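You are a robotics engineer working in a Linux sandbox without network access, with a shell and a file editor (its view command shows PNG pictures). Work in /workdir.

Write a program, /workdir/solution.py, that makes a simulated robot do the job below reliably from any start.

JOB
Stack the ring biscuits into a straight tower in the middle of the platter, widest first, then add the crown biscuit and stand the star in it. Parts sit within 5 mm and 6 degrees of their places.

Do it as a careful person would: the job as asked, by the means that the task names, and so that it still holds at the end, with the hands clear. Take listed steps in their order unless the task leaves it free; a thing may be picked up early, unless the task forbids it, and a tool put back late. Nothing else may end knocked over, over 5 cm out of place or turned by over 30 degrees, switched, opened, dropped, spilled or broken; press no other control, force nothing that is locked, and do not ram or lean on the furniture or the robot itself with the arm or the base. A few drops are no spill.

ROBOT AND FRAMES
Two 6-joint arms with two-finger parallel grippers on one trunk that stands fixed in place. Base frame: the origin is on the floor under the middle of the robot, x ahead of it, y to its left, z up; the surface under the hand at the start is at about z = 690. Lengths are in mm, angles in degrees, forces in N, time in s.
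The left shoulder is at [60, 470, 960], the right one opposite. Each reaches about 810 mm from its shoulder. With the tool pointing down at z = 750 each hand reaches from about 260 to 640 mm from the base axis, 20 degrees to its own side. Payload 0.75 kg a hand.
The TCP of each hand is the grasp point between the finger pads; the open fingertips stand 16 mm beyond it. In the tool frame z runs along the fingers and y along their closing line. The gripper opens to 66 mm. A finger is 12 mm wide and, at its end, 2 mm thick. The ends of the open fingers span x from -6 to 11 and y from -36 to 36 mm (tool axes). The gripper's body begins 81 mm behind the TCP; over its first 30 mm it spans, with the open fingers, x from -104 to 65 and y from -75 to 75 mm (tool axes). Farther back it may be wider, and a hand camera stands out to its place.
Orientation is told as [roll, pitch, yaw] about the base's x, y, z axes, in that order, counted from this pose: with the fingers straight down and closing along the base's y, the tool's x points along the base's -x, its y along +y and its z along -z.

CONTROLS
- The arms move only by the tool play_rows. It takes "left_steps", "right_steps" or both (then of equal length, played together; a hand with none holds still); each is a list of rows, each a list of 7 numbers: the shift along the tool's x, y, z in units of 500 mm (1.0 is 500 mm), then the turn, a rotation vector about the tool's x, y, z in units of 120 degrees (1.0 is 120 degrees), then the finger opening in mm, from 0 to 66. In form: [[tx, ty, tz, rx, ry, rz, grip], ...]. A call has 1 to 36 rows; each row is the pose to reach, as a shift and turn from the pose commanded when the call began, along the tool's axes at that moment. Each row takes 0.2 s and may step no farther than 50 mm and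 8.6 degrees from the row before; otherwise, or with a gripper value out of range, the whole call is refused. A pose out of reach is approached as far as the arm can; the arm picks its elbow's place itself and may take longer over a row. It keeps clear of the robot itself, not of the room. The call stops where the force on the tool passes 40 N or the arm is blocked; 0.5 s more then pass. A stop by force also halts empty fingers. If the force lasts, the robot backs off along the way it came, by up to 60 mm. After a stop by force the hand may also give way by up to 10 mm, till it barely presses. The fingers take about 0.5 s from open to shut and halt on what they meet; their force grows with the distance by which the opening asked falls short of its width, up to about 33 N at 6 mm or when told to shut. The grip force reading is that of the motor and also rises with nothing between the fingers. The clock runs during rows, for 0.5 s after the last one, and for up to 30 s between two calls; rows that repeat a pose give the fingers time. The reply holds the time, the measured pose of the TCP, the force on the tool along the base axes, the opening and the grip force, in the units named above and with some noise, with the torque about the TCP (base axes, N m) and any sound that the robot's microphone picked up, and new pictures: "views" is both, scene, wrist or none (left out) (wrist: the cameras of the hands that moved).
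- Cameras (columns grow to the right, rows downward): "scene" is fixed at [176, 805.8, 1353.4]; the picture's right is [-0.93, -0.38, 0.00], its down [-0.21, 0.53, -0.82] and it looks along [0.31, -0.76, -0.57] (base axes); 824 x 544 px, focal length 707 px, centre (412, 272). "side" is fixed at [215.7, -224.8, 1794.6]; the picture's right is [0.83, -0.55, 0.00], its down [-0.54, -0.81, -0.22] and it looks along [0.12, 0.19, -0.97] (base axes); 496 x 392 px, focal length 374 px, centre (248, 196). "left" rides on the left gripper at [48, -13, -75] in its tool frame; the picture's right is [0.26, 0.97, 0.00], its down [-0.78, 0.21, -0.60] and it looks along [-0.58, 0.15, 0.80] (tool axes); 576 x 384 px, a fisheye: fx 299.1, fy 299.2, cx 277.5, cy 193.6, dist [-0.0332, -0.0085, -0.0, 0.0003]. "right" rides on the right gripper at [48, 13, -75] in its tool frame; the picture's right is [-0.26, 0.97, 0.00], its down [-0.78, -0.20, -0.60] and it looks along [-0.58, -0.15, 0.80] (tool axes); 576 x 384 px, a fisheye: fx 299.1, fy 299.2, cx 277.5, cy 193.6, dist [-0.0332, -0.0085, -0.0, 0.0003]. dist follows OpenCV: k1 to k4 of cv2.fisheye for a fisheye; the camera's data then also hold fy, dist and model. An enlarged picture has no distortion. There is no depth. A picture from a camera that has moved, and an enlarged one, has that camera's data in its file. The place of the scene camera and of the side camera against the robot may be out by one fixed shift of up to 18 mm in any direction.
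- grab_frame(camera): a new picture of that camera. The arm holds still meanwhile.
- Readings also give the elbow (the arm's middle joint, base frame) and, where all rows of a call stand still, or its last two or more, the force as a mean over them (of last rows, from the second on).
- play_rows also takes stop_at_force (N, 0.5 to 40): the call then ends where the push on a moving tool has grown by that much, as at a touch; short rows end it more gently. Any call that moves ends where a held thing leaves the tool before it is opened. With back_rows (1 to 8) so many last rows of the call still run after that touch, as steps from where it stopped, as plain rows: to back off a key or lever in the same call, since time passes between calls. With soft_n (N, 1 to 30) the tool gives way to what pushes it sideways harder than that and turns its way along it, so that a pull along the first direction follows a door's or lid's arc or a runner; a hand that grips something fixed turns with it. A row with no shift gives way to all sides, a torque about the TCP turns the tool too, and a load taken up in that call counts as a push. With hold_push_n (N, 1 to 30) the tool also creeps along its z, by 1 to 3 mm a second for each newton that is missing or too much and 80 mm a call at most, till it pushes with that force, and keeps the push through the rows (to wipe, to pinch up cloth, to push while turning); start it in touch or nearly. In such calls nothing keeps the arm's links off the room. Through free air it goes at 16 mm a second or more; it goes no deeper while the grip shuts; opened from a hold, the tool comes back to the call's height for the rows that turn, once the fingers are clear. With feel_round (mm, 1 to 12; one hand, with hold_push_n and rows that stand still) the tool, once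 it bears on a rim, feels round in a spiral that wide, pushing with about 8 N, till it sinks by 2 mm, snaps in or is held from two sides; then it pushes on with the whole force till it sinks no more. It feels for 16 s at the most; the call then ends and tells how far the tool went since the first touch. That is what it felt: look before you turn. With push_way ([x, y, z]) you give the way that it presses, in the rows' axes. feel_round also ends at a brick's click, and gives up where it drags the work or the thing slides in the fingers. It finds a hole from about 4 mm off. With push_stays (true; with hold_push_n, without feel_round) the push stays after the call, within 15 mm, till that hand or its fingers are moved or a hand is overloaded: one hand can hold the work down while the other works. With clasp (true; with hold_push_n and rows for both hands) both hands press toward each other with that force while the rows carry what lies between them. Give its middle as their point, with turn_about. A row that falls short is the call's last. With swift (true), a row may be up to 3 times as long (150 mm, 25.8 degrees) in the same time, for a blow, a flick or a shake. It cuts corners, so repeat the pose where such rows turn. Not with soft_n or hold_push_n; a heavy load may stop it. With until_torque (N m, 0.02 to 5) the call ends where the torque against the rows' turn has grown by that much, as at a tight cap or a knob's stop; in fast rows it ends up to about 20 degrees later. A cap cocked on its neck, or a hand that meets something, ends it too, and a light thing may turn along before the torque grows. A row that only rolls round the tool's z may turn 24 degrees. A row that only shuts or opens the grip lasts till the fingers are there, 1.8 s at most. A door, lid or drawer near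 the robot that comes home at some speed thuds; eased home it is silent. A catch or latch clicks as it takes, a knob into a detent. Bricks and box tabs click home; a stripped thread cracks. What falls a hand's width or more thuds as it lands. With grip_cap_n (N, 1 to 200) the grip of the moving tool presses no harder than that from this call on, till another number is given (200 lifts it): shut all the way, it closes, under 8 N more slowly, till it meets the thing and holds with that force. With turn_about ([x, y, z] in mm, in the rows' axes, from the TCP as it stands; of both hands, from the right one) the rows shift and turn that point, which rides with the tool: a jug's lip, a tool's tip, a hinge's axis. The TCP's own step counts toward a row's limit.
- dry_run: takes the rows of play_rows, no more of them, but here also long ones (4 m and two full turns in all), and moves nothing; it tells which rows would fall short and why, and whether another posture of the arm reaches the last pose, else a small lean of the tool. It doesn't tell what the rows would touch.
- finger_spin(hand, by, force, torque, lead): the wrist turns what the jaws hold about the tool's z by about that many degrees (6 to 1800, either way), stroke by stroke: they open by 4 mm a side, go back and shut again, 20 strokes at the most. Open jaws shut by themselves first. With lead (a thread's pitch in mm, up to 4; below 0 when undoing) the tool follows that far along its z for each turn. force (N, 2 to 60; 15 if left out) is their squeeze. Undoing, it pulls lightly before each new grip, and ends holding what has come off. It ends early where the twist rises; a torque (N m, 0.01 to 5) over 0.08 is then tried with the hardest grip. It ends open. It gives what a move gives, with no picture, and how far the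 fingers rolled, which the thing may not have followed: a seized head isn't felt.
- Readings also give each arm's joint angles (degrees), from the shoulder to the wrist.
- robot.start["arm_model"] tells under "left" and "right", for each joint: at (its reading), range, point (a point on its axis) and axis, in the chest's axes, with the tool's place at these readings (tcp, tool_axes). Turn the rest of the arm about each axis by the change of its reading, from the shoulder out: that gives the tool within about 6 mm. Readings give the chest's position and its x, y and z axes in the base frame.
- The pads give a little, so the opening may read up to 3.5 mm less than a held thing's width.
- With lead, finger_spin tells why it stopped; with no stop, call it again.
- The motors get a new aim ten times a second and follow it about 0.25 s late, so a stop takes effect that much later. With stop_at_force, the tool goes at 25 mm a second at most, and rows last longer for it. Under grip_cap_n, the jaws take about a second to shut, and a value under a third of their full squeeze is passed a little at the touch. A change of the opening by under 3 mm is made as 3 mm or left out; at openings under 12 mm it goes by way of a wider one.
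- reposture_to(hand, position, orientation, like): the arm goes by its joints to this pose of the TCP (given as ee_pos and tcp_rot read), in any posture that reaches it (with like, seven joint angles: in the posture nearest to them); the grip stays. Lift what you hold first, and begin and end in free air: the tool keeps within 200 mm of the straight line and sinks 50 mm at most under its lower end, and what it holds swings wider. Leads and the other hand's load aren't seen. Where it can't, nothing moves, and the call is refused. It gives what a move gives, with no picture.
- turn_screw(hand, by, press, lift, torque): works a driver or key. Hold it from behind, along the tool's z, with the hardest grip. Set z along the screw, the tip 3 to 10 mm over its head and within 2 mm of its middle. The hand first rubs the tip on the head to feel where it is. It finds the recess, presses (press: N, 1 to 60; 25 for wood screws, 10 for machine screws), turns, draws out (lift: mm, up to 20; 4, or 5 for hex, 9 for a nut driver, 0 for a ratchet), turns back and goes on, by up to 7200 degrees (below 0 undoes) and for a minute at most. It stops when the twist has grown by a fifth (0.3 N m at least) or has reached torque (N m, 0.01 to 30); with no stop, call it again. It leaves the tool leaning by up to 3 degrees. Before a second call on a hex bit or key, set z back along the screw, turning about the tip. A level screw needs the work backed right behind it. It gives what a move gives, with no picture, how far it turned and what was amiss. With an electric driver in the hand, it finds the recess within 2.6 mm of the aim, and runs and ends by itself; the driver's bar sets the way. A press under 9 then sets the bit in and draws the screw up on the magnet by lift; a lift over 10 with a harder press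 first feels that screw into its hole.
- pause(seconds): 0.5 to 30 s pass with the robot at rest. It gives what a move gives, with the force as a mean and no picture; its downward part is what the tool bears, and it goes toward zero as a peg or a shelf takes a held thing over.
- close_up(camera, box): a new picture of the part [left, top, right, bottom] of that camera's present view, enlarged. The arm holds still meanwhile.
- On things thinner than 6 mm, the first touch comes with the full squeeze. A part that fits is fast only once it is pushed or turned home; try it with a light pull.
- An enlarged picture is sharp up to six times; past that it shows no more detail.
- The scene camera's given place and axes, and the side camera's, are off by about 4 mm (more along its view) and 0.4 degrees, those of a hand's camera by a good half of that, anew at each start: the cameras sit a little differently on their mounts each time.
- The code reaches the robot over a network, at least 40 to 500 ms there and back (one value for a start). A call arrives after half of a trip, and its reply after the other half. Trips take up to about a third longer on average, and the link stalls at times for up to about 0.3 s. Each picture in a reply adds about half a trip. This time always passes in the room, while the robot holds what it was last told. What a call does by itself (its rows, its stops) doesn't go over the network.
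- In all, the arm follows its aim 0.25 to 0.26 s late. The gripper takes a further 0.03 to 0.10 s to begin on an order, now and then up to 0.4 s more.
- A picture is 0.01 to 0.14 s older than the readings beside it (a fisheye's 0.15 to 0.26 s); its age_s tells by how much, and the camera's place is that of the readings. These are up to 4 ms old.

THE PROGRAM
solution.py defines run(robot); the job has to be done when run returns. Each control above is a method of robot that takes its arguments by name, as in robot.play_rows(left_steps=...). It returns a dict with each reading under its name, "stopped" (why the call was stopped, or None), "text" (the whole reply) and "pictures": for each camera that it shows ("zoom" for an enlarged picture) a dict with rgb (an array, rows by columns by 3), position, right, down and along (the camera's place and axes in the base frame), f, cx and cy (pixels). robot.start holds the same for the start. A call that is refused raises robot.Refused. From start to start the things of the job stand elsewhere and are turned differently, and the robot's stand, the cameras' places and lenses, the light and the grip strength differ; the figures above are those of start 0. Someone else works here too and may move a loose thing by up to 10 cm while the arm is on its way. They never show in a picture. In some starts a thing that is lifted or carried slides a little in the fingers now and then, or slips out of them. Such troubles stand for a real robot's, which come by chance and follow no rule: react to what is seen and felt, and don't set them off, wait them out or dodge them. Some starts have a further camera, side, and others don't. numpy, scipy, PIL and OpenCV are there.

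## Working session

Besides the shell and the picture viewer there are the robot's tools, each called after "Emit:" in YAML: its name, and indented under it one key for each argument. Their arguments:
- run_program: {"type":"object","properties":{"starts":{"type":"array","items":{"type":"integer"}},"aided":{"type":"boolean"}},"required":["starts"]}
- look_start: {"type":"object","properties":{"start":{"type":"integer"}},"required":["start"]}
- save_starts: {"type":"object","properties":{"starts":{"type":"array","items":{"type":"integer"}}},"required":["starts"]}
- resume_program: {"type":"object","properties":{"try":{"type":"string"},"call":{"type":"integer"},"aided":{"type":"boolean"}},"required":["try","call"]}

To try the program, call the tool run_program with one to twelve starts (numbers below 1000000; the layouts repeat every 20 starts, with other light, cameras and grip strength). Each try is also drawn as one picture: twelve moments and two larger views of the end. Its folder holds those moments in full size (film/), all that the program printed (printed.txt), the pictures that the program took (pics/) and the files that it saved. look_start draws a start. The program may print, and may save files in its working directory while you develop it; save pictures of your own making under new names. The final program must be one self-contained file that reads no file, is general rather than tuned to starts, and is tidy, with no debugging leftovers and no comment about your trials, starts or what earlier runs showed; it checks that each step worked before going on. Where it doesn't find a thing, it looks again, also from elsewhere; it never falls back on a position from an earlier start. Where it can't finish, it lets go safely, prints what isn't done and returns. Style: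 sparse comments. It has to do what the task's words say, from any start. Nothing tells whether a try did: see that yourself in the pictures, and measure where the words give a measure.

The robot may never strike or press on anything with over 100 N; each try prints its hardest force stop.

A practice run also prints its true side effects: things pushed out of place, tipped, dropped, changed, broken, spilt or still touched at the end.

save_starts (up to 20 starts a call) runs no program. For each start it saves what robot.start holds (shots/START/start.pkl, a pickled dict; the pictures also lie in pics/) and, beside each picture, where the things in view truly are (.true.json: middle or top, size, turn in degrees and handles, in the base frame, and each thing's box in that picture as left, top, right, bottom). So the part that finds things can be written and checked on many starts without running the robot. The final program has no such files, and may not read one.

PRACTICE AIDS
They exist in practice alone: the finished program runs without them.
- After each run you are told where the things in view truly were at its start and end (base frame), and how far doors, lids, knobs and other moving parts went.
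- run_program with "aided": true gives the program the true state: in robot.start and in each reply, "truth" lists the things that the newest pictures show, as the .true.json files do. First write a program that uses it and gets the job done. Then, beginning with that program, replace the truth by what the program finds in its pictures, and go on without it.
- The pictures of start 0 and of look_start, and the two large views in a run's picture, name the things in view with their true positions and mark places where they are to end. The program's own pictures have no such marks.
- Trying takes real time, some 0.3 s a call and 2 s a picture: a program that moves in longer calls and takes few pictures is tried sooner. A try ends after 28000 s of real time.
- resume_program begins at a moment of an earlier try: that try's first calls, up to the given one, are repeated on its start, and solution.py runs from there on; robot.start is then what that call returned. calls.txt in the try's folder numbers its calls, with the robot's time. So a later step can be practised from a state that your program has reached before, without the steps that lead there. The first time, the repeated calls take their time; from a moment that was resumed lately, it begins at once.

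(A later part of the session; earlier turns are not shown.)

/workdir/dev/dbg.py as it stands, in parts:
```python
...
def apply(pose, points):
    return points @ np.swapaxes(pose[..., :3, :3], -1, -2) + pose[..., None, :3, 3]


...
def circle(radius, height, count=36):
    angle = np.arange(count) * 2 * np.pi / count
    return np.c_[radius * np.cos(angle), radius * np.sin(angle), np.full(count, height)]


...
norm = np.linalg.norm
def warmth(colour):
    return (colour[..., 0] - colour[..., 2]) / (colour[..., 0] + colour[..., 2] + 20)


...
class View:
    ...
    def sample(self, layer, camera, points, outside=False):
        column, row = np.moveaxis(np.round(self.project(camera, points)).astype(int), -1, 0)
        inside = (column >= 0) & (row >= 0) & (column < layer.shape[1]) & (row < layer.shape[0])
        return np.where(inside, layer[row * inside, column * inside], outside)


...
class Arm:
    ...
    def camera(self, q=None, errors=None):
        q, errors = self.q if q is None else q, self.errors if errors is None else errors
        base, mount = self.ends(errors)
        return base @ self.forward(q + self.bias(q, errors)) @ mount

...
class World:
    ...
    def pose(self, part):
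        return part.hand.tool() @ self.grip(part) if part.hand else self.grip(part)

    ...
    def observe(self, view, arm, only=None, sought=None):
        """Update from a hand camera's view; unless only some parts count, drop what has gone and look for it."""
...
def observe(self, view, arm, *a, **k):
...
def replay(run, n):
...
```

```bash
cd /workdir; sed -n 950,1410p dev/main.py
```

```text
            apart = cKDTree(apply(beside.tool(), shape)).query(apply(poses, shape))[0].min(1)
            line = np.linspace(point, (poses @ arm.eye)[:, :3, 3], 20)
            hidden = np.maximum(55 - cKDTree(apply(beside.tool(), BODY)).query(line)[0].min(0), 0)
            cost += np.where(apart < 85, np.inf, hidden / 2)
        if not np.isfinite(cost.min()):
            return False
        if not beside:
            self.use(arm)
        arm.grip = OPEN
        self.travel(arm, poses[cost.argmin()])
        return True

    def calibrate_fingers(self, arm):
        """Find where the hand camera sits against the fingertips that it sees."""
        shots = []
        for opening in (OPEN, 30):
            arm.set_grip(opening)
            view = self.zoom(arm, [160, 60, 400, 280])
            mask = cv2.morphologyEx(view.dark.astype(np.uint8), cv2.MORPH_OPEN, np.ones((5, 5)))
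            edge = cv2.distanceTransform(1 - mask, cv2.DIST_L2, 5) - cv2.distanceTransform(mask, cv2.DIST_L2, 5)
            line = np.vstack([np.linspace(a, b, 10) for a, b in zip(FINGER_OUTLINE, FINGER_OUTLINE[1:])])
            shots.append((view, cv2.GaussianBlur(edge, (0, 0), 1), fingers(line, arm.opening)))
        arm.grip = OPEN

        def misfit(shift):
            gaps = []
            for view, edge, line in shots:
                spots = view.project(frame(place=shift) @ arm.mount, line)
                gaps.append(map_coordinates(edge, spots.T[::-1], order=1, mode='nearest'))
            return np.concatenate(gaps)

        best = min((least_squares(misfit, [x, 0, 0], loss='soft_l1') for x in (-3, 4, -10)), key=lambda fit: fit.cost)
        if np.median(np.abs(best.fun)) > 1.5:
            return False
        arm.eye = frame(place=best.x) @ arm.mount
        return True

    def survey(self):
        def sightings(view, camera, least):
            plan = Plan(view, camera, BOARD + 10)
            return plan.peaks(plan.platter_score(view), 1, least)

        seen = [s for p in self.robot.start['pictures'].values() for s in sightings(View(p), camera_pose(p), 0.1)]
        point = np.r_[max(seen, key=lambda s: s[0])[1] if seen else (480, 0), BOARD]
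        for arm in self.arms:
            arm.anchor()
        for arm in self.arms:
            for distance, lean, aside in ((330, 0, 0), (270, 20, 40), (250, 10, -40)):
                if not self.aim(arm, point, distance, lean, aside):
                    continue
                if not self.platter.known:
                    for _, place in sightings(self.grab(arm), arm.camera(), 0.25):
                        self.world.put(self.platter, frame(place=[*place, BOARD + 6]), 30, 0.05, 0.05)
                self.look(arm, [self.platter])
                if self.platter.known:
                    point = self.world.pose(self.platter)[:3, 3]
            self.world.chart(arm.lens, arm)
            self.world.observe(arm.lens, arm)
            calibrated = False
            for ahead, aside in ((-130, 150), (-60, 330), (70, 330)):
                if self.aim(arm, point + [ahead, aside * arm.side, 0], 300):
                    self.world.chart(self.grab(arm), arm)
                    self.world.observe(arm.lens, arm)
                    calibrated = calibrated or self.calibrate_fingers(arm)
        self.world.pin(np.r_[self.platter.slot[:2], self.arms[0].slot[0]])
        self.surveyed = True

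    def nearest_arm(self, point):
        return min(self.arms, key=lambda arm: norm(point - arm.shoulder) + 40 * (arm in self.parked))

    def locate(self, part):
        """Look for a part round its last known place, then all over the board."""
        last = self.world.pose(part)[:3, 3]
        last[2] = self.world.floor(last, 10) if last[0] > STAND_EDGE else BOARD
        spots = [np.array([x, y, BOARD]) for x in np.linspace(*self.world.board[:, 0], 5)[1::2]
                 for y in np.linspace(*self.world.board[:, 1], 7)]
        spots.sort(key=lambda spot: norm(spot - last))
        views = [(last, 0, 0), (last, -10, 50), (last, 20, -50)] if last[0] else []
        views += [(spot, lean, aside) for lean, aside in ((0, 0), (-10, 50)) for spot in spots]
        for spot, lean, aside in views:
            arm = self.nearest_arm(spot)
            if not part.known and self.aim(arm, spot, 260, lean, aside):
                self.look(arm, sought=(part, spot[:2]))
        if not part.known:
            raise Stuck(f'{part.name} is nowhere to be seen')

    # Planning

    def stands(self, arm, part, pose, grasps, spins):
        """For each grasp of a part at a pose: the least cost and the spin that gives it."""
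        tools = pose @ spin(spins) @ np.array([tool for tool, _, _ in grasps])[:, None]
        cost = np.array([self.cost(arm, row, opening, part) + 0.3 * arm.strain(arm.solve(raised(row, 40))) + extra / 2
                         for row, (_, opening, extra) in zip(tools, grasps)])
        return cost.min(1), spins[cost.argmin(1)]

    def plan(self, part, start, goal, spins):
        """The cheapest way to take a part from one pose to another with one grasp; a new try varies the grasp."""
        best, grasps = (np.inf,), part.grasps()
        for arm in self.arms:
            if max(norm(p[:2, 3] - arm.shoulder[:2]) for p in (start, goal)) > REACH + 190:
                continue
            take, angles = self.stands(arm, part, start, grasps, part.SPINS)
            cost = take + self.stands(arm, part, goal, grasps, spins)[0]
            cost += self.random.uniform(0, 2, len(grasps)) * min(max(part.tries - 1, 0), 3)
            n = cost.argmin()
            if cost[n] < best[0]:
                best = cost[n], arm, *grasps[n][:2], angles[n], goal
        return best

    def landing(self, arm, part, goals, spins):
        """The pose at which the part, as it is now held, is best let go; None if there is none."""
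        poses = np.concatenate([goal @ spin(spins) for goal in goals])
        tools = poses @ inv(self.world.grip(part))
        cost = self.cost(arm, tools, min(OPEN, arm.opening + 11), part, -0.5)
        cost += 0.3 * arm.strain(arm.solve(raised(tools, 40)))
        return poses[cost.argmin()] if np.isfinite(cost.min()) else None

    def free_spots(self, part):
        """Places on the board with room for a part, those that suit both arms first."""
        if part is self.star:
            return [self.socket(self.holder)]
        low, high = self.world.board + np.array([[1], [-1]]) * (part.radius + 10)
        spots = np.stack(np.meshgrid(*[np.arange(a, b, 10) for a, b in zip(low, high)]), -1).reshape(-1, 2)
        room = np.min([norm(spots - self.world.pose(p)[:2, 3], axis=1) - p.radius - part.radius
                       for p in self.world.known() if p is not part and not p.hand], 0)
        far = np.max([norm(spots - arm.shoulder[:2], axis=1) for arm in self.arms], 0)
        chosen = []
        for n in np.argsort(np.maximum(far, 600) - 3 * np.minimum(room, 30)):
            if room[n] > 10 and len(chosen) < 6 and all(norm(spots[n] - spot) > 45 for spot in chosen):
                chosen.append(spots[n])
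        return [frame(place=[*spot, BOARD + part.half]) for spot in chosen]

    def socket(self, base):
        """The pose of the star when it stands in the crown or in its holder."""
        return frame(self.facing, self.world.pose(base)[:3] @ [0, 0, base.half + Star.SEAT, 1])

    def seat(self, part):
        if part is self.star:
            return self.socket(self.crown)
        below = sum(2 * p.half for p in self.order[:self.order.index(part)])
        return frame(place=[*self.world.pose(self.platter)[:2, 3], BOARD + 12 + below + part.half])

    def seated(self, part, within):
        if not part.known or part.hand or part is self.star and self.facing is None:
            return False
        pose = self.world.pose(part)
        shift = (pose - self.seat(part))[:3, 3]
        return max(norm(shift[:2]), abs(shift[2]), 50 * norm(pose[:2, 2])) < within

    # Handling

    def watch(self, arm, part, *doubt):
        """Look at a biscuit anew, allowing for a small shift or, if that does not explain the view, a large one."""
        self.world.loosen(part, *doubt)
        view = self.look(arm)
        length, share, _ = self.world.support(view, arm, part)
        if part.known and share < 0.6 and length > 0:
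            self.world.loosen(part, 6, 4, 12)
            self.world.observe(view, arm)
        return self.world.support(view, arm, part)

    def study_star(self, arm, *doubt):
        """Measure the standing star from two sides."""
        self.world.loosen(self.star, *doubt)
        shares = []
        for lean, aside in ((20, 25), (10, -35), (25, 60), (0, 0)):
            if self.star.known and self.aim(arm, self.world.pose(self.star)[:3, 3], 170, lean, aside * arm.side):
                self.look(arm)
                view = self.peer(arm, [self.star, self.crown, self.holder])
                length, share, _ = self.world.support(view, arm, self.star)
                shares.append(share * (length > 30))
                if len(shares) > 1 and max(shares) > 0.55:
                    return
        self.star.known = False

    def close_on(self, arm, part, grasp, opening):
        """Come down on a part and shut the fingers; grasp() gives the tool's pose as it is best known."""
        def check():
            if part is self.star:
                self.look(arm)
            else:
                self.watch(arm, part, 2)
            if not part.known or norm(grasp()[:3, 3] - planned[:3, 3]) > 12:
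                raise Trouble(f'{part.name} has moved')

        planned = grasp()
        self.use(arm)
        arm.grip = OPEN
        self.travel(arm, raised(planned, 60))
        check()
        arm.grip = opening
        arm.glide(raised(grasp(), 2 * part.half + 1), 12)
        check()
        arm.settle(raised(grasp(), 2 * part.half + 1), 2.5)
        arm.glide(grasp(), 4)
        if arm.miss(grasp()) > 4.5 or arm.settle(grasp(), 0.8 if part is self.star else 1.5) > 2.5:
            raise Trouble(f'the fingers did not get round {part.name}')
        arm.set_grip(0)
        if arm.opening < 2.5:
            raise Trouble(f'missed {part.name}')

    def pick(self, arm, part, tool, opening, angle):
        self.close_on(arm, part, lambda: self.world.pose(part) @ spin(angle) @ tool, opening)
        grip = inv(arm.tool()) @ self.world.pose(part) @ spin(angle)
        arm.load, arm.taken, part.hand, part.stacked = part, arm.tool(), arm, False
        self.world.put(part, grip, 0.5, 0.5, 0.5, 0.5)

    def square(self):
        """Turn the standing star to face the way it did, by shutting the fingers on its faces."""
        def wanted():
            return frame(self.facing, self.world.pose(self.star)[:3, 3])

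        turned = np.arcsin(min(1, abs(self.world.pose(self.star)[:3, 0] @ self.facing[:, 1])))
        if not 4.5 * DEG < turned < 60 * DEG or self.star.tries > 3:
            return False
        cost, *way = self.plan(self.star, wanted(), wanted(), Star.SPINS)
        if cost > 20:
            return False
        arm, tool, opening, angle, _ = way
        self.star.tries += 1
        self.close_on(arm, self.star, lambda: wanted() @ spin(angle) @ tool, opening + 20)
        self.release(arm, self.star, wanted())
        self.study_star(arm, 1, 1, 5)
        return True

    def confirm(self, arm, part, *doubt):
        length, share, _ = self.watch(arm, part, *doubt)
        if share < 0.55 or length < 0.4 * part.radius:
            self.put_back(arm, part)
            raise Trouble(f'{part.name} was not held as planned')

    def lift(self, arm, part):
        if part is self.star:
            arm.glide(raised(arm.tool(), 50), 4)
        else:
            arm.glide(raised(arm.tool(), 35), 5)
            self.confirm(arm, part, 0.7, 0.3, 4)

    def release(self, arm, part, rest):
        arm.set_grip(min(OPEN, arm.opening + 11))
        arm.load = part.hand = None
        self.world.put(part, rest, 1.5, 0.3, 0.4)
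        arm.glide(raised(arm.tool(), 2 * part.half + 20), 6)

    def put_back(self, arm, part):
        """Let go of a part where it was taken."""
        self.travel(arm, raised(arm.taken, 35))
        arm.glide(raised(arm.taken, 2), 4)
        self.release(arm, part, self.world.pose(part))
        part.known = False

    def place(self, arm, part, goal):
        on_tower = norm((goal - self.seat(part))[:2, 3]) < 1

        def over(height):
            aim = frame(goal[:3, :3], self.seat(part)[:3, 3]) if on_tower else goal
            if norm((aim - goal)[:3, 3]) > 10 or on_tower and self.unfinished()[0] is not part:
                raise Trouble('the platter or the tower has moved')
            tool = aim @ inv(self.world.grip(part))
            if not np.isfinite(self.cost(arm, tool[None], min(OPEN, arm.opening + 11), part, -1.5)[0]):
                raise Trouble(f'{part.name} has slid in the fingers')
            return raised(tool, height)

        self.travel(arm, over(32))
        self.confirm(arm, part, 0.5, 0.5, 1.5)
        for _ in range(3):
            arm.glide(over(11))
            self.watch(arm, part, 0.3, 0.3, 1)
            arm.glide(over(1.3), 4)
            if arm.settle(over(1.3), 1.4) < 1.8:
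                break
        self.release(arm, part, frame(goal[:3, :3], [*self.world.pose(part)[:2, 3], goal[2, 3]]))
        part.stacked = on_tower
        self.world.loosen(part, 2, 0.2, 0.5)
        seen = False
        for lean, aside in ((10, 0), (0, 60), (0, -60)):
            if part.known and self.aim(arm, self.world.pose(part)[:3, 3] - [0, 0, 25], 200, lean, aside):
                length, share, _ = self.watch(arm, part, 0.3)
                seen |= length > 30 and share > 0.65
                if seen and (not on_tower or self.seated(part, 2)):
                    break
        part.known, part.stacked = part.known and seen, False
        self.doubtful |= part is self.crown

    def insert(self, arm, star, goal):
        """Lower the stem into its hole while both hand cameras watch; once in, it draws the crown to the middle."""
        base = min((self.crown, self.holder), key=lambda part: norm((self.world.pose(part) - goal)[:2, 3]))
        other = self.arms[arm is self.arms[0]]

        def over(height):
            place = self.socket(base)[:3, 3]
            if base is self.crown and height < star.STEM - 10:
                place[:2] += np.clip(self.seat(base)[:2, 3] - place[:2], -2.5, 2.5)
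            return raised(frame(goal[:3, :3], place), height) @ inv(self.world.grip(star))

        def measure(*doubt):
            self.world.loosen(star, *doubt)
            self.world.loosen(base, 0.5)
            for eye in eyes:
                self.peer(eye, [star, base])

        def lower(height):
            arm.glide(over(height), 3)
            measure(0.3, 0.3, 1)
            return (self.world.pose(star) - self.socket(base))[2, 3] < height + 4

        self.travel(arm, over(star.STEM + 22))
        watched = self.aim(other, goal[:3, 3], 260, 15, 30 * other.side, beside=arm)
        eyes = [other, arm] if watched else [arm]
        for eye in eyes:
            self.look(eye, [self.platter, *self.world.biscuits])
        measure(1.5, 1.5, 4)
        for height in (star.STEM + 12, star.STEM + 4):
            arm.glide(over(height), 3)
            measure(0.4, 0.4, 1)
        arm.settle(over(star.STEM + 4), 1.0)
        for height in (star.STEM - 6, star.STEM - 16, 0.8):
            if not lower(height) and not lower(height):
                raise Trouble('the stem did not go in')
        arm.settle(over(0.8), 1.1)
        self.park(other)
        self.release(arm, star, frame(goal[:3, :3], self.socket(base)[:3, 3]))
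        self.world.loosen(base, 1.5)
        self.study_star(arm, 1, 1, 3)

    def deliver(self, arm, part, goal):
        """Take the held part to its goal or, if it is held too badly for that, out of the hand."""
        choices = [([goal], part.SPINS), ([goal], Part.SPINS), (self.free_spots(part), Part.SPINS)]
        for goals, spins in choices:
            pose = self.landing(arm, part, goals, spins)
            if pose is not None:
                return (self.insert if part is self.star else self.place)(arm, part, pose)
        self.put_back(arm, part)
        raise Trouble(f'{part.name} cannot be set down as it is held')

    def route(self, part, goals):
        """How to take a part to the goal that suits best, or to where another grasp gets it there."""
        start = self.world.pose(part)
        way = min((self.plan(part, start, goal, part.SPINS) for goal in goals), key=lambda way: way[0])
        if way[0] > 14 and part is self.star:
            way = min(way, self.plan(part, start, goals[0], Part.SPINS), key=lambda way: way[0])
        if way[0] > (30 if part is self.star else 9):
            least = way[0] - 4
            for spot in self.free_spots(part):
                first = self.plan(part, start, spot, Part.SPINS)
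                total = first[0] + (self.plan(part, spot, goals[0], Part.SPINS)[0] if first[0] < least else 0)
                if total < least:
                    least, way = total, first
        return way

    def carry(self, part, goals):
        cost, *way = self.route(part, goals)
        if not np.isfinite(cost):
            part.known = False
            raise Trouble(f'{part.name} is out of reach')
        arm, tool, opening, angle, goal = way
        self.pick(arm, part, tool, opening, angle)
        self.lift(arm, part)
        self.deliver(arm, part, goal)

    # The job

    def recover(self):
        for arm in self.arms:
            if arm.load and arm.opening < 2.5:
                part, pose = arm.load, self.world.pose(arm.load)
                arm.load = part.hand = None
                self.world.put(part, pose, 1)
                part.known, self.doubtful = False, True
            with suppress(Trouble):
                if not arm.load and arm.grip == 0:
                    arm.set_grip(min(OPEN, arm.opening + 11))
                if arm not in self.parked:
                    arm.glide(raised(arm.tool(), 40))
            arm.anchor()

    def inspect(self):
        """Measure all that is stacked afresh, from several sides."""
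        tower = [part for part in self.order if part.stacked]
        for part in [self.platter, *tower]:
            self.world.loosen(part, 1.5, 0.2, 0.3)
        point = self.world.pose(self.platter)[:3, 3] + [0, 0, 5 * len(tower)]
        for arm in sorted(self.arms, key=lambda arm: arm in self.parked):
            for aside in (-30, 30):
                if self.aim(arm, point, 280, 20, aside):
                    self.look(arm)
        self.doubtful = False

    def unfinished(self):
        """The parts that are not yet in their places, in their order."""
        sound = self.platter.known
        for part in self.order:
            sound = part.stacked = sound and self.seated(part, 4 if part.stacked or part.tries > 2 else 2.6)
        return [part for part in self.order if not part.stacked]

    def step(self):
        """Do what comes next; tells whether all is done."""
        if not self.surveyed:
            self.survey()
        if not self.platter.known:
            self.locate(self.platter)
        left = self.unfinished()
        if not left:
            if self.square():
                return False
            self.inspect()
            return not self.unfinished()
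        part, middle = left[0], self.world.pose(self.platter)[:2, 3]
        held = [p for p in left if p.hand]
        strays = [p for p in left if p.known and norm(self.world.pose(p)[:2, 3] - middle) < 80 + p.radius]
        if held:
            self.deliver(held[0].hand, held[0], self.seat(part) if part.hand else self.free_spots(held[0])[0])
        elif not part.known:
            self.locate(part)
        elif strays and strays != [part]:
            top = max(strays, key=lambda p: self.world.pose(p)[2, 3])
            self.carry(top, self.free_spots(top))
        elif self.doubtful and not strays:
            self.inspect()
        elif part is self.star and self.facing is None:
            self.study_star(self.nearest_arm(self.world.pose(part)[:3, 3]), 1, 0.2, 0.5)
            if part.known:
                self.facing = euler('Z', np.arctan2(*self.world.pose(part)[1::-1, 0]))
        else:
            part.tries += 1
            self.carry(part, [self.seat(part)])
        return False

    def build(self):
        troubles = 0
        for _ in range(80):
            try:
                if self.step():
                    return
            except Trouble as trouble:
                troubles += 1
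                self.recover()
                if troubles > 15:
                    raise Stuck(trouble) from trouble
        raise Stuck('too many tries')

    def run(self):
        try:
            self.build()
        except Stuck as reason:
            print(f'Stopped: {reason}. Not in place:', ', '.join(part.name for part in self.unfinished()))
        for arm in self.arms * 2:
            try:
                if arm.load:
                    self.put_back(arm, arm.load)
                self.park(arm)
            except Trouble:
                self.recover()


def run(robot):
    Job(robot).run()
```

```bash
cd /workdir; cat dev/hook.py; cat dev/drop.py; cat dev/mk.sh dev/mkd.sh; cat dev/h1.py; cat dev/mont.py; cat dev/sum.py
```

```text
# ---- debug hook (development only) ----
import pickle, time, traceback, copy
np.set_printoptions(precision=1, suppress=True, linewidth=220)
RESUME = None
U = np.array([1, 1, 1, 1 / DEG, 1 / DEG, 1 / DEG])
DEBUG = dict(n=0, t=0, truth=None, overlay=OVERLAY if 'OVERLAY' in globals() else True, pic=None, force=None, calls=[])


class Spy:
    def __init__(self, robot):
        self._robot, self.start, self.Refused = robot, robot.start, robot.Refused

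    def __getattr__(self, name):
        f = getattr(self._robot, name)

        def call(**kw):
            try:
                r = f(**kw)
            except self.Refused as e:
                say('REFUSED', name, str(e)[:200])
                raise
            DEBUG['n'] += 1
            DEBUG['t'] = r.get('time', DEBUG['t'])
            if r.get('truth'):
                DEBUG['truth'] = r['truth']
                for p in JOB[0].world.parts if JOB else ():
                    if true_of(p):
                        DEBUG.setdefault('seen', {})[p.name] = true_of(p)['centre']
            if r.get('pictures'):
                DEBUG['pic'] = list(r['pictures'].values())[0]
            if 'left_wrist_force' in r:
                DEBUG['last'] = {k: v for k, v in r.items() if k not in ('pictures', 'text', 'truth')}
            extra = {k: v for k, v in r.items() if k not in KEYS and 'times; it has' not in k}
            if extra or r.get('stopped'):
                say('  reply', name, r.get('stopped'), str(extra)[:300])
            DEBUG['calls'].append((name, kw, {k: v for k, v in r.items() if k not in ('pictures', 'text')}))
            return r
        return call


KEYS = {'taken', 'left_mean force', 'right_mean force', "left joints allow a turn about the tool's z of", "right joints allow a turn about the tool's z of", 'stopped', 'text', 'time', 'chest position', 'chest axes', 'truth', 'pictures'} | {
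    h + k for h in ('left', 'right') for k in
    ('_ee_pos', '_tcp_rot', '_wrist_force', '_ft_torque', '_opening', '_gripper_force', '_joint angles', '_elbow')}


def say(*a):
    head = '[%3d %5.0fs]' % (DEBUG['n'], DEBUG['t'])
    if DEBUG.get('file'):
        print(head, *a, file=DEBUG['file'], flush=True)
    if not DEBUG.get('file') or str(a[0]).split()[0:1] in (['TROUBLE'], ['REFUSED'], ['END']):
        print(head, *a)


def true_of(part):
    T = DEBUG['truth'] or []
    if part.name.startswith('ring'):
        c = [t for t in T if t['name'] == 'ring biscuit']
        c = [t for t in c if abs(max(t['size']) - (144 - 8 * int(part.name.split()[1]))) < 3.5]
    else:
        c = [t for t in T if {'crown': 'crown', 'platter': 'platter', 'star': 'star', 'holder': 'xxx'}[part.name] in t['name']]
    return c[0] if c else None


def overlay(job, arm, view, camera):
    if not DEBUG['overlay']:
        return
    W = job.world
    im = np.ascontiguousarray(DEBUG['pic']['rgb'][..., ::-1])
    k = 2 if im.shape[0] < 500 else 1.5
    im = cv2.resize(im, None, fx=k, fy=k, interpolation=cv2.INTER_CUBIC)
    parts = [p for p in W.parts if p.known]
    owner, gap, depth, _, agrees = W.match(view, camera, parts, True, 7)
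    for s, o, g, a, d, px in zip(view.spot, owner, gap, agrees, depth, view.pixel):
        c = (255, 0, 255) if o < 0 or abs(g) > 6 or not a else (0, 255, 0) if abs(g) < 0.6 + 0.7 * d * px else (0, 0, 255) if g < 0 else (0, 255, 255)
        cv2.circle(im, tuple(int(v) for v in (s + 0.5) * k), 1, c, -1)
    for p in parts:
        s = view.project(camera, W.pose(p)[None, :3, 3])[0]
        cv2.putText(im, p.name.split()[-1], tuple(int(v) for v in (s + 0.5) * k), 0, 0.45, (0, 0, 0), 1)
    for s in view.project(camera, apply(arm.tool(), fingers(FINGER_OUTLINE[1:4], arm.opening))):
        cv2.circle(im, tuple(int(v) for v in (s + 0.5) * k), 2, (255, 255, 0), -1)
    cv2.imwrite('o%03d.jpg' % DEBUG['n'], im, [cv2.IMWRITE_JPEG_QUALITY, 88])


def snapshot(job):
    robot = job.robot
    job.robot = None
    for a in job.arms:
        a.robot = None
    try:
        state = dict(job={k: v for k, v in job.__dict__.items() if k not in ('survey', 'blue', 'order', 'crown', 'robot', 'random', 'world', 'arms', 'platter', 'biscuits', 'parked', 'star', 'holder')},
                     board=job.world.board, x=job.world.x.copy(), cover=job.world.cover.astype(np.float64),
                     arms=[{k: (v.name if isinstance(v, Part) else copy.deepcopy(v)) for k, v in a.__dict__.items() if k != 'lens'} | {'tint': a.lens.tint} for a in job.arms],
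                     parts=[{k: (v.name if isinstance(v, Arm) else copy.deepcopy(v)) for k, v in p.__dict__.items()} for p in job.world.parts])
    finally:
        job.robot = robot
        for a in job.arms:
            a.robot = robot
    return state


def wrap(cls, name, after):
    old = getattr(cls, name)

    def new(self, *a, **k):
        r = old(self, *a, **k)
        after(self, r, *a, **k)
        return r
    setattr(cls, name, new)


JOB = []
SNAPS, PICS = {}, {}
_observe = World.observe


def observe(self, view, arm, *a, **k):
    job = JOB[0]
    if DEBUG['n'] not in SNAPS:
        SNAPS[DEBUG['n']] = (arm.name, snapshot(job), DEBUG['truth'])
        cv2.imwrite('p%03d.png' % DEBUG['n'], DEBUG['pic']['rgb'][..., ::-1])
        PICS[DEBUG['n']] = {k: v for k, v in DEBUG['pic'].items() if k != 'rgb'}
    c0, before = arm.camera(), {p for p in self.parts if p.known}
    x0 = self.x.copy()
    t = time.process_time()
    r = _observe(self, view, arm, *a, **k)
    now = {p for p in self.parts if p.known}
    moved = [(p.name, self.x[p.slot[:3]] - x0[p.slot[:3]]) for p in now & before if norm(self.x[p.slot[:3]] - x0[p.slot[:3]]) > 1.0]
    say('  look', arm.name, 'cam', difference(c0, arm.camera()) * U, '+', [p.name for p in now - before], '-', [p.name for p in before - now],
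        moved if len(moved) < 4 else '%d moved' % len(moved), '%.1fs' % (time.process_time() - t) if time.process_time() - t > .5 else '')
    overlay(job, arm, view, arm.camera())
    return r


World.observe = observe


def report(job, parts=None):
    W = job.world
    for p in parts or W.parts:
        t = true_of(p)
        P = W.pose(p)
        say('   ', p.name, 'known' if p.known else 'UNKNOWN', P[:3, 3], 'tilt %.1f' % (np.arccos(min(1, P[2, 2])) / DEG),
            ('true', t['centre'], t['tilt'], t['foot_top_z']) if t else '')


def errors(job):
    W, t0 = job.world, true_of(job.platter)
    T = DEBUG.setdefault('seen', {})
    out = []
    for p in job.order:
        if p.stacked and p.name in T and 'platter' in T:
            out.append('%s %s/%s' % (p.name.split()[-1], (W.pose(p) - W.pose(job.platter))[:2, 3], (np.array(T[p.name]) - T['platter'])[:2].astype(int)))
    say('  est/true', *out)


def force(arm):
    return np.array(DEBUG['last'][arm.name + '_wrist_force']), DEBUG['last'][arm.name + '_gripper_force']


wrap(Job, 'survey', lambda s, r: (say('survey done', 'board', s.world.board.ravel()), report(s)))
wrap(Job, 'inspect', lambda s, r: (say('INSPECTED'), errors(s)))
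wrap(Job, 'calibrate_fingers', lambda s, r, arm: say('  fingers', arm.name, r, arm.eye[:3, 3] - arm.mount[:3, 3]))
wrap(Job, 'route', lambda s, r, part, *a, **k: say('PLAN', part.name, '%.1f' % r[0], *(
    (r[1].name, 'lean %.0f' % (np.arcsin(r[2][0, 2]) / DEG), 'aside %.0f' % r[2][1, 3], 'open %.0f' % r[3], 'spin %.0f' % (r[4] / DEG),
     'to', r[5][:3, 3]) if len(r) > 1 else ())))
wrap(Arm, 'settle', lambda s, r, pose, *a, **k: say('  settle', s.name, difference(pose, s.tool()) * U, force(s)[0]))
wrap(Arm, 'glide', lambda s, r, pose, *a, **k: say('  glide', s.name, difference(pose, s.tool()) * U, force(s)[0]))
wrap(Job, 'travel', lambda s, r, arm, pose, *a, **k: say('  travel', arm.name, pose[:3, 3], difference(pose, arm.tool()) * U))
wrap(Arm, 'set_grip', lambda s, r, o, *a, **k: say('  grip', s.name, '%.0f' % o, s.opening, force(s)[1]))
wrap(Job, 'lift', lambda s, r, arm, part, *a, **k: (say('PICKED', part.name), report(s, [part])))
wrap(Job, 'deliver', lambda s, r, arm, part, *a, **k: (say('PLACED', part.name), report(s, [part])))
wrap(Job, 'watch', lambda s, r, arm, part, *a, **k: say('  watch', part.name, np.array([r[0], 100 * r[1], 100 * r[2]]), s.world.pose(part)[:3, 3], s.world.pose(part)[:2, 2] / DEG, 'true', (lambda t: t and (t['centre'], t['tilt'], t['yaw']))(true_of(part))))
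wrap(Job, 'peer', lambda s, v, arm, parts: say('  peer', arm.name, np.array(s.world.support(v, arm, s.star)) * [1, 100, 100], 'rel', (s.world.pose(s.star) - s.world.pose(s.crown))[:3, 3], s.world.pose(s.star)[:2, 2] / DEG, 'yaw %.0f' % (np.arctan2(*s.world.pose(s.star)[1::-1, 0]) / DEG), 'true', [(lambda t: t and (t['centre'], t['tilt'], t['yaw']))(true_of(p)) for p in (s.star, s.crown)]))
_init = Trouble.__init__
Trouble.__init__ = lambda self, *a: (say('TROUBLE', *a), _init(self, *a))[1]


def run(robot):
    spy = Spy(robot)
    DEBUG['file'] = open('dbg.txt', 'w')
    if RESUME:
        spy.start = pickle.load(open(RESUME[0], 'rb'))['start']
    job = Job(spy)
    JOB.append(job)
    if RESUME:
        DEBUG['n'] = RESUME[1]
        restore(job, *RESUME)
    t = time.process_time()
    try:
        job.run()
    except Exception:
        print(traceback.format_exc())
    say('END cpu %.0f' % (time.process_time() - t))
    report(job)
    pickle.dump(dict(start={k: v for k, v in spy.start.items() if k != 'text'}, snaps=SNAPS, pics=PICS, calls=DEBUG['calls']), open('log.pkl', 'wb'))


def restore(job, path, n):
    name, s, _ = pickle.load(open(path, 'rb'))['snaps'][n]
    job.__dict__.update({k: v for k, v in s['job'].items() if k != 'robot'})
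    job.world.x[:], job.world.cover = s['x'], s['cover']
    job.world.board = s.get('board', s['job'].get('board'))
    job.surveyed = True
    arms, parts = {a.name: a for a in job.arms}, {p.name: p for p in job.world.parts}
    for a, d in zip(job.arms, s['arms']):
        a.__dict__.update({k: v for k, v in d.items() if k not in ('robot', 'errors', 'load')})
        a.load = parts.get(d['load'])
    for p, d in zip(job.world.parts, s['parts']):
        p.__dict__.update({k: v for k, v in d.items() if k in ('axes', 'known', 'stacked', 'grip', 'tries')})
        p.hand = arms.get(d['hand'])


def replay(run, n):
    import glob
    path = glob.glob(f'/workdir/runs/{run}*')[0]
    L = pickle.load(open(path + '/log.pkl', 'rb'))
    job = Job(type('R', (), dict(start=L['start'])))
    restore(job, path + '/log.pkl', n)
    pic = dict(L['pics'][n], rgb=cv2.imread(path + '/p%03d.png' % n)[..., ::-1])
    DEBUG.update(pic=pic, n=n, truth=L['snaps'][n][2])
    JOB[:] = [job]
    return job, job.arms[L['snaps'][n][0] == 'right'], View(pic, job.arms[L['snaps'][n][0] == 'right'].lens.tint)

DROPS = DROPS if 'DROPS' in globals() else {}
_travel, _lift = Job.travel, Job.lift


def let_go(arm):
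    arm.grip = arm.opening + 14
    arm.send([arm.command] * 3)
    arm.grip = 0
    arm.send([arm.command] * 5)
    say('DROPPED', arm.load.name)
    raise Trouble('test drop')


def travel(self, arm, pose):
    name = arm.load and arm.load.name
    if name in DROPS and DROPS[name]:
        share = DROPS[name].pop(0)
        if share is not None:
            goal = arm.solve(pose)
            mid = arm.tool(arm.q + share * (goal - arm.q))
            low = apply(mid @ self.world.grip(arm.load), arm.load.hull)
            _travel(self, arm, raised(mid, max(0, (self.world.floor(low, 16) + 18 - low[:, 2]).max())))
            let_go(arm)
    return _travel(self, arm, pose)


Job.travel = travel
#!/bin/sh
cd /workdir; cat dev/main.py dev/hook.py > solution.py; cp solution.py dev/dbg.py
if [ -n "$1" ]; then echo "RESUME = ('$(ls -d /workdir/runs/$1*)/log.pkl', $2)" >> solution.py; fi
if [ -n "$3" ]; then cat dev/$3 >> solution.py; fi
python -c "import solution"
#!/bin/sh
# mkd.sh "DROPS dict" [RUN CALL]
cd /workdir; sh dev/mk.sh $2 $3; echo "DROPS = $1" >> solution.py; cat dev/drop.py >> solution.py; python -c "import solution"
from dbg import *
job,arm,view=replay('022_start106',260)
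W=job.world
print(arm.limits/DEG)
FLIP=frame(euler('X',np.pi))
rng=np.random.default_rng(0)
for giver,taker in (job.arms,job.arms[::-1]):
  for part in (job.crown,W.biscuits[7],W.biscuits[0]):
    grasps=part.grasps()
    for gi in range(len(grasps)):
        tool,op,ex=grasps[gi]
        lean=np.arcsin(tool[0,2])/DEG
        if round(lean) not in (0,20,40) : continue
        N=20000
        yaw,pitch,roll=rng.uniform(-1,1,(3,N))*np.array([[60],[60],[180]])*DEG
        poses=frame(euler('ZYZ',yaw+giver.side*np.pi/2,np.pi/2+pitch,roll),rng.uniform(-1,1,(N,3))*[100,100,60]+[430,0,990])
        c1=giver.strain(giver.solve(poses@tool))
        ok=np.argsort(c1)[:N//5];poses=poses[ok];c1=c1[ok];yaw=yaw[ok];pitch=pitch[ok];roll=roll[ok]
        best=(np.inf,)
        for t2,op2,ex2 in grasps:
            for ang in np.arange(0,360,90)*DEG:
                rel=FLIP@spin(ang)@t2
                a=apply(tool,fingers(FINGER,op));b=apply(rel,fingers(FINGER,op2))
                if cKDTree(a).query(b)[0].min()<14: continue
                c=c1+taker.strain(taker.solve(poses@rel))+ex2
                n=c.argmin()
                if c[n]<best[0]:best=(c[n],np.arcsin(t2[0,2])/DEG,ang/DEG,poses[n][:3,3],poses[n][:3,2]*100,giver.solve(poses[n]@tool)/DEG,taker.solve(poses[n]@rel)/DEG)
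        print(giver.name,part.name,'lean %.0f aside %.0f'%(lean,tool[1,3]),'cost %.1f'%best[0],*[np.round(b) for b in best[1:]])
import sys,cv2,numpy as np,glob
run=glob.glob(f'/workdir/runs/{sys.argv[1]}*')[0]
fs=[]
for a in sys.argv[2:]:
    if a[0]=='p': fs+=[f'{run}/p{int(a[1:]):03d}.png']
    elif a[0]=='f': fs+=sorted(glob.glob(f'{run}/film/*.png'))[int(a[1:]):int(a[1:])+1]
    else: fs+=[f'{run}/o{int(a):03d}.jpg']
W=760 if len(fs)<=4 else 520;n=2 if len(fs)<=4 else 3
if len(fs)==1:W,n=1100,1
ims=[]
for f in fs:
    im=cv2.imread(f);H=int(W*2/3);k=min(W/im.shape[1],H/im.shape[0]) if len(fs)>1 else min(W/im.shape[1],900/im.shape[0])
    im=cv2.resize(im,None,fx=k,fy=k,interpolation=cv2.INTER_AREA)
    c=np.zeros((H,W,3),np.uint8) if len(fs)>1 else im.copy();c[:im.shape[0],:im.shape[1]]=im[:c.shape[0],:W];cv2.putText(c,f.split('/')[-1],(4,16),0,.5,(0,255,255),1);ims.append(c)
while len(ims)%n:ims.append(ims[0]*0)
cv2.imwrite('/workdir/dev/m.png',np.vstack([np.hstack(ims[i:i+n]) for i in range(0,len(ims),n)]))
import sys,glob,re,pickle,numpy as np
for run in sorted(sum([glob.glob('/workdir/runs/%s*'%a) for a in sys.argv[1:]],[])):
    L=open(run+'/dbg.txt').read().splitlines()
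    seq=[]
    for l in L:
        m=re.search(r'(PLACED|TROUBLE|INSPECTED) ?(.*)',l)
        if m: seq.append({'PLACED':m[2].replace('ring ',''),'TROUBLE':'!'+l[1:4].strip(),'INSPECTED':'I'}[m[1]])
    print(run[14:],' '.join(seq))
    e=[l for l in L if 'est/true' in l]
    if e:
        v=np.array([[float(x) for x in (a+' '+b).split()] for a,b in re.findall(r'\[([^\]]*)\]/\[([^\]]*)\]',e[-1])]).reshape(-1,4)
        if len(v):print('   true off',np.round(np.hypot(v[:,2],v[:,3]),1),'est err max %.1f'%np.hypot(*(v[:,:2]-v[:,2:]).T).max())
    g=[l[1:4].strip()+re.search(r"- \[[^\]]*\]",l)[0] for l in L if re.search(r"look.*- \['",l)]
    if g:print('   gone',*g)
```

```bash
cd /workdir; python dev/mont.py 021_start20 p205 p211 p234 p239; cp dev/m.png dev/m0.png; python dev/mont.py 022_start106 p256 p258 p260 260; grep -n -A14 "^\[25[0-9]" runs/022_start106*/dbg.txt | cut -c1-200 | head -40
```

```text
425:[250   545s]   grip right 11 10.9 0.0
426:[251   548s]   glide right [ 0.1  0.  -0.4  0.  -0.   0.1] [ 3.2  3.5 -4.3]
427:[251   548s] TROUBLE crown was not held as planned
428:[253   552s]   glide right [ 0.4 -0.6 -0.9 -0.2 -0.1 -0.1] [-0.8 -0.1 -3.3]
429:[255   556s]   travel right [ 242.3 -183.7  874.7] [-0.1 -0.4  0.7 -0.2  0.  -0.1]
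430:[256   556s]   look right cam [ 0.1 -0.6 -0.  -0.1 -0.  -0. ] + ['crown'] - [] [] 
431:[256   556s] PLAN crown 1.1 right lean 10 aside 0 open 60 spin 10 to [462.6 -56.  865.2]
432:[257   561s]   travel right [ 371.5 -157.2  781.2] [-0.5  0.2 -0.3  0.1  0.   0. ]
433:[258   561s]   look right cam [ 0.  -0.   0.2  0.1 -0.1  0. ] + [] - [] [('crown', array([-1.5,  0.1,  0.1]))] 
434:[258   561s]   look right cam [-0.1 -0.1 -0.   0.  -0.  -0. ] + [] - [] [('crown', array([-1.8, -0.8,  7.1]))] 
435:[258   561s]   watch crown [128.5 100.  100. ] [ 370.3 -157.5  718.3] [0.3 0.5] true None
436:[259   564s]   glide right [-0.3 -1.5 -0.2 -0.2  0.3 -0.2] [-0.8 -2.3  1.7]
437-[260   564s]   look right cam [ 0.   0.   0.1  0.  -0.   0. ] + [] - [] [] 
438-[260   564s]   watch crown [126. 100. 100.] [ 369.7 -157.6  718.3] [2.8 0.4] true None
439-[260   564s]   settle right [-0.2 -1.4 -0.2 -0.3 -2.3 -0.1] [-0.8 -2.3  1.7]
440-[261   567s]   glide right [-0.7  0.3  0.1 -0.1 -0.2  0.2] [-3.5 -2.2  2.4]
441-[261   567s]   settle right [-0.7  0.3  0.1 -0.1 -0.2  0.2] [-3.5 -2.2  2.4]
442-[262   570s]   grip right 0 45.8 9.7
443-[263   573s]   glide right [-1.4 -0.4 -1.2 -0.1  0.3  0.4] [ 3.3  3.5 -4.3]
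444-[264   573s]   look right cam [ 0.4  0.3  0.2  0.1 -0.1 -0. ] + [] - [] [('crown', array([-1.1,  0.6,  0.3]))] 
445-[264   573s]   watch crown [104.9 100.   88.9] [ 369.9 -156.7  752.2] [ 5.3 -0.7] true None
446-[264   573s] PICKED crown
447-[264   573s]     crown known [ 369.9 -156.7  752.2] tilt 5.3 
448-[265   579s]   travel right [461.4 -56.7 907.7] [-0.5  0.1 -0.8 -0.2  0.2  0.1]
449-[266   579s]   look right cam [-0.2 -0.1 -0.2 -0.2  0.1  0. ] + [] - [] [] 
450-[266   579s]   watch crown [63.8 99.  61.1] [462.  -56.1 895.6] [0.  0.6] true None
```

View /workdir/dev/m0.png

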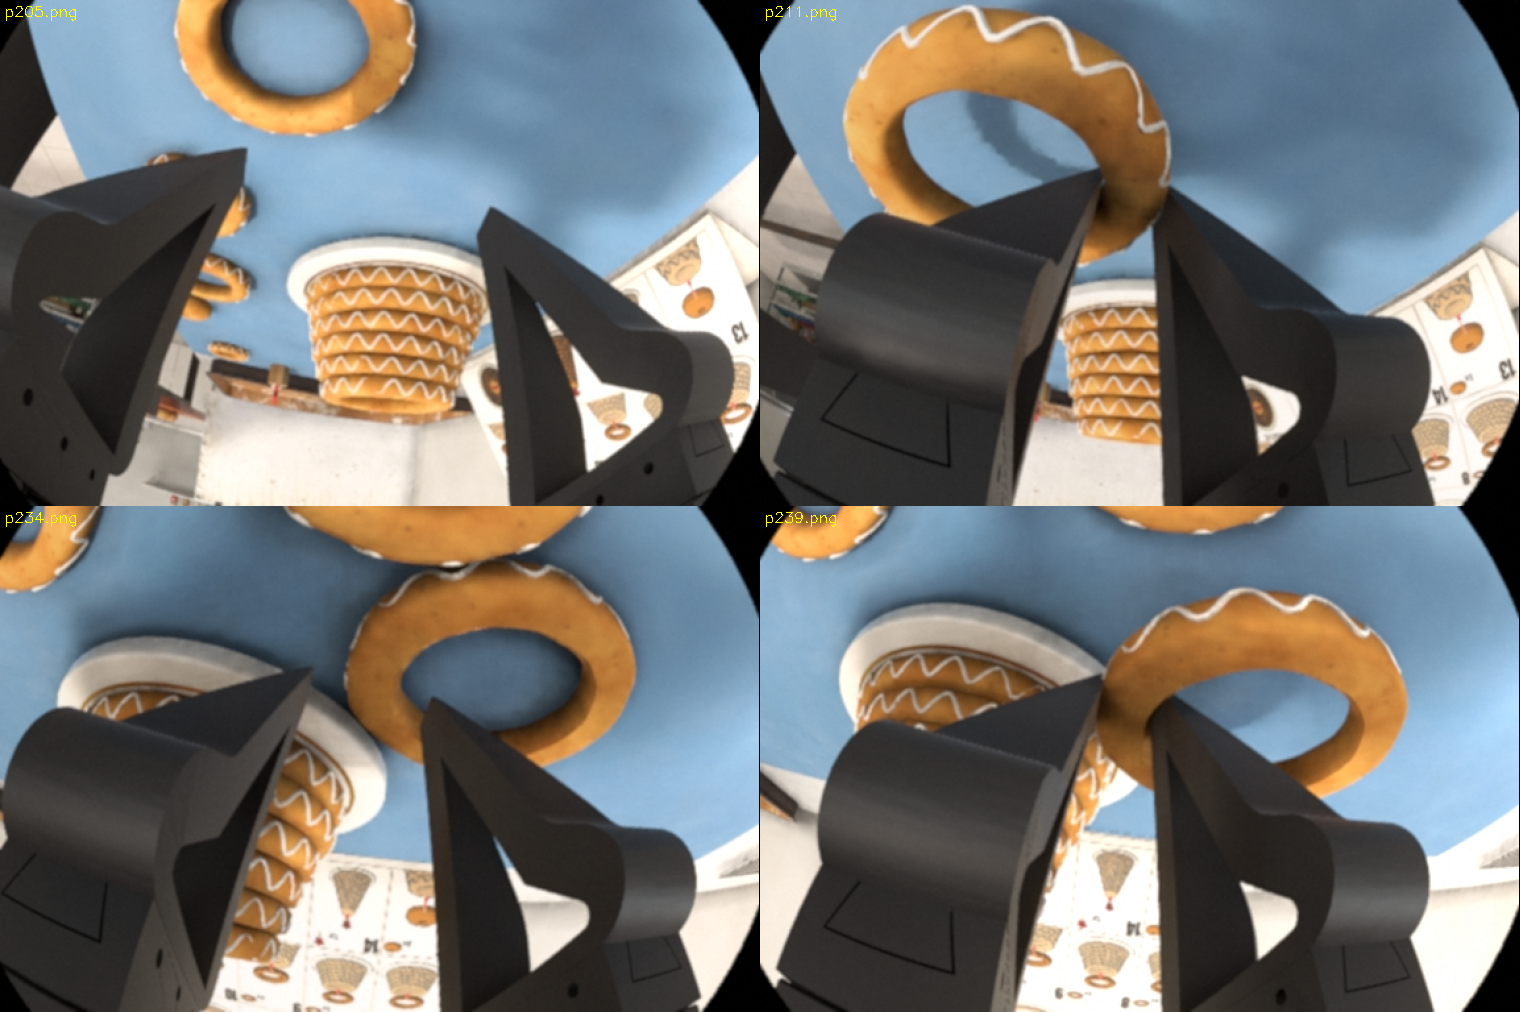

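```bash
cd /workdir/dev; cat > ic1.py <<'EOF'
from dbg import *
import sys
def profile(job,arm,view,part):
    W=job.world;cam=arm.camera();P=W.pose(part)
    out=[]
    for z in np.arange(-6,6.5,1.0):
        s=np.clip((abs(z)-(part.half-4.2))/4.2,0,1)*np.sign(z);c=np.sqrt(1-s*s)
        pts=circle(part.radius-4.2+4.2*c,z,720);n=circle(c,s,720)
        pw=apply(P,pts);nw=n@P[:3,:3].T
        sight=cam[:3,3]-pw;sight/=norm(sight,axis=1)[:,None]
        vis=((sight*nw).sum(1)>0.35)&((sight*(circle(1,0,720)@P[:3,:3].T)).sum(1)>0.1)
        w=view.sample(warmth(view.image),cam,pw[vis],-9);d=view.sample(view.dark,cam,pw[vis],True)
        w=w[~d]
        out.append(int(100*(w<0.2).mean()) if len(w)>20 else -1)
    return out
for run,ns,name in (('021_start20',(205,207,211,232,234,239),'ring 7'),):
    for n in ns:
        job,arm,view=replay(run,n)
        part=[p for p in job.world.parts if p.name==name][0]
        job.world.observe(view,arm)
        print(n,profile(job,arm,view,part),job.world.pose(part)[:3,3])
EOF
python ic1.py 2>&1 | grep -v look
```

```text
205 [-1, -1, -1, -1, -1, -1, -1, -1, -1, -1, 21, 9, 0] [401.8 177.4 708.1]
207 [-1, -1, -1, -1, 23, 28, 32, 30, 26, 29, 31, 21, 0] [401.6 178.3 708.1]
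211 [-1, -1, -1, -1, 49, 36, 30, 27, 28, 32, 27, 22, 0] [402.7 178.4 741.7]
232 [-1, -1, -1, -1, -1, -1, -1, -1, -1, 10, 0, 0, 0] [423.4  92.5 709.9]
234 [-1, -1, -1, 48, 56, 36, 44, 40, 26, 12, 0, 0, 0] [422.8  92.4 709.9]
239 [-1, -1, -1, 81, 46, 40, 38, 46, 35, 13, 0, 0, 0] [420.6  92.1 743.8]
```

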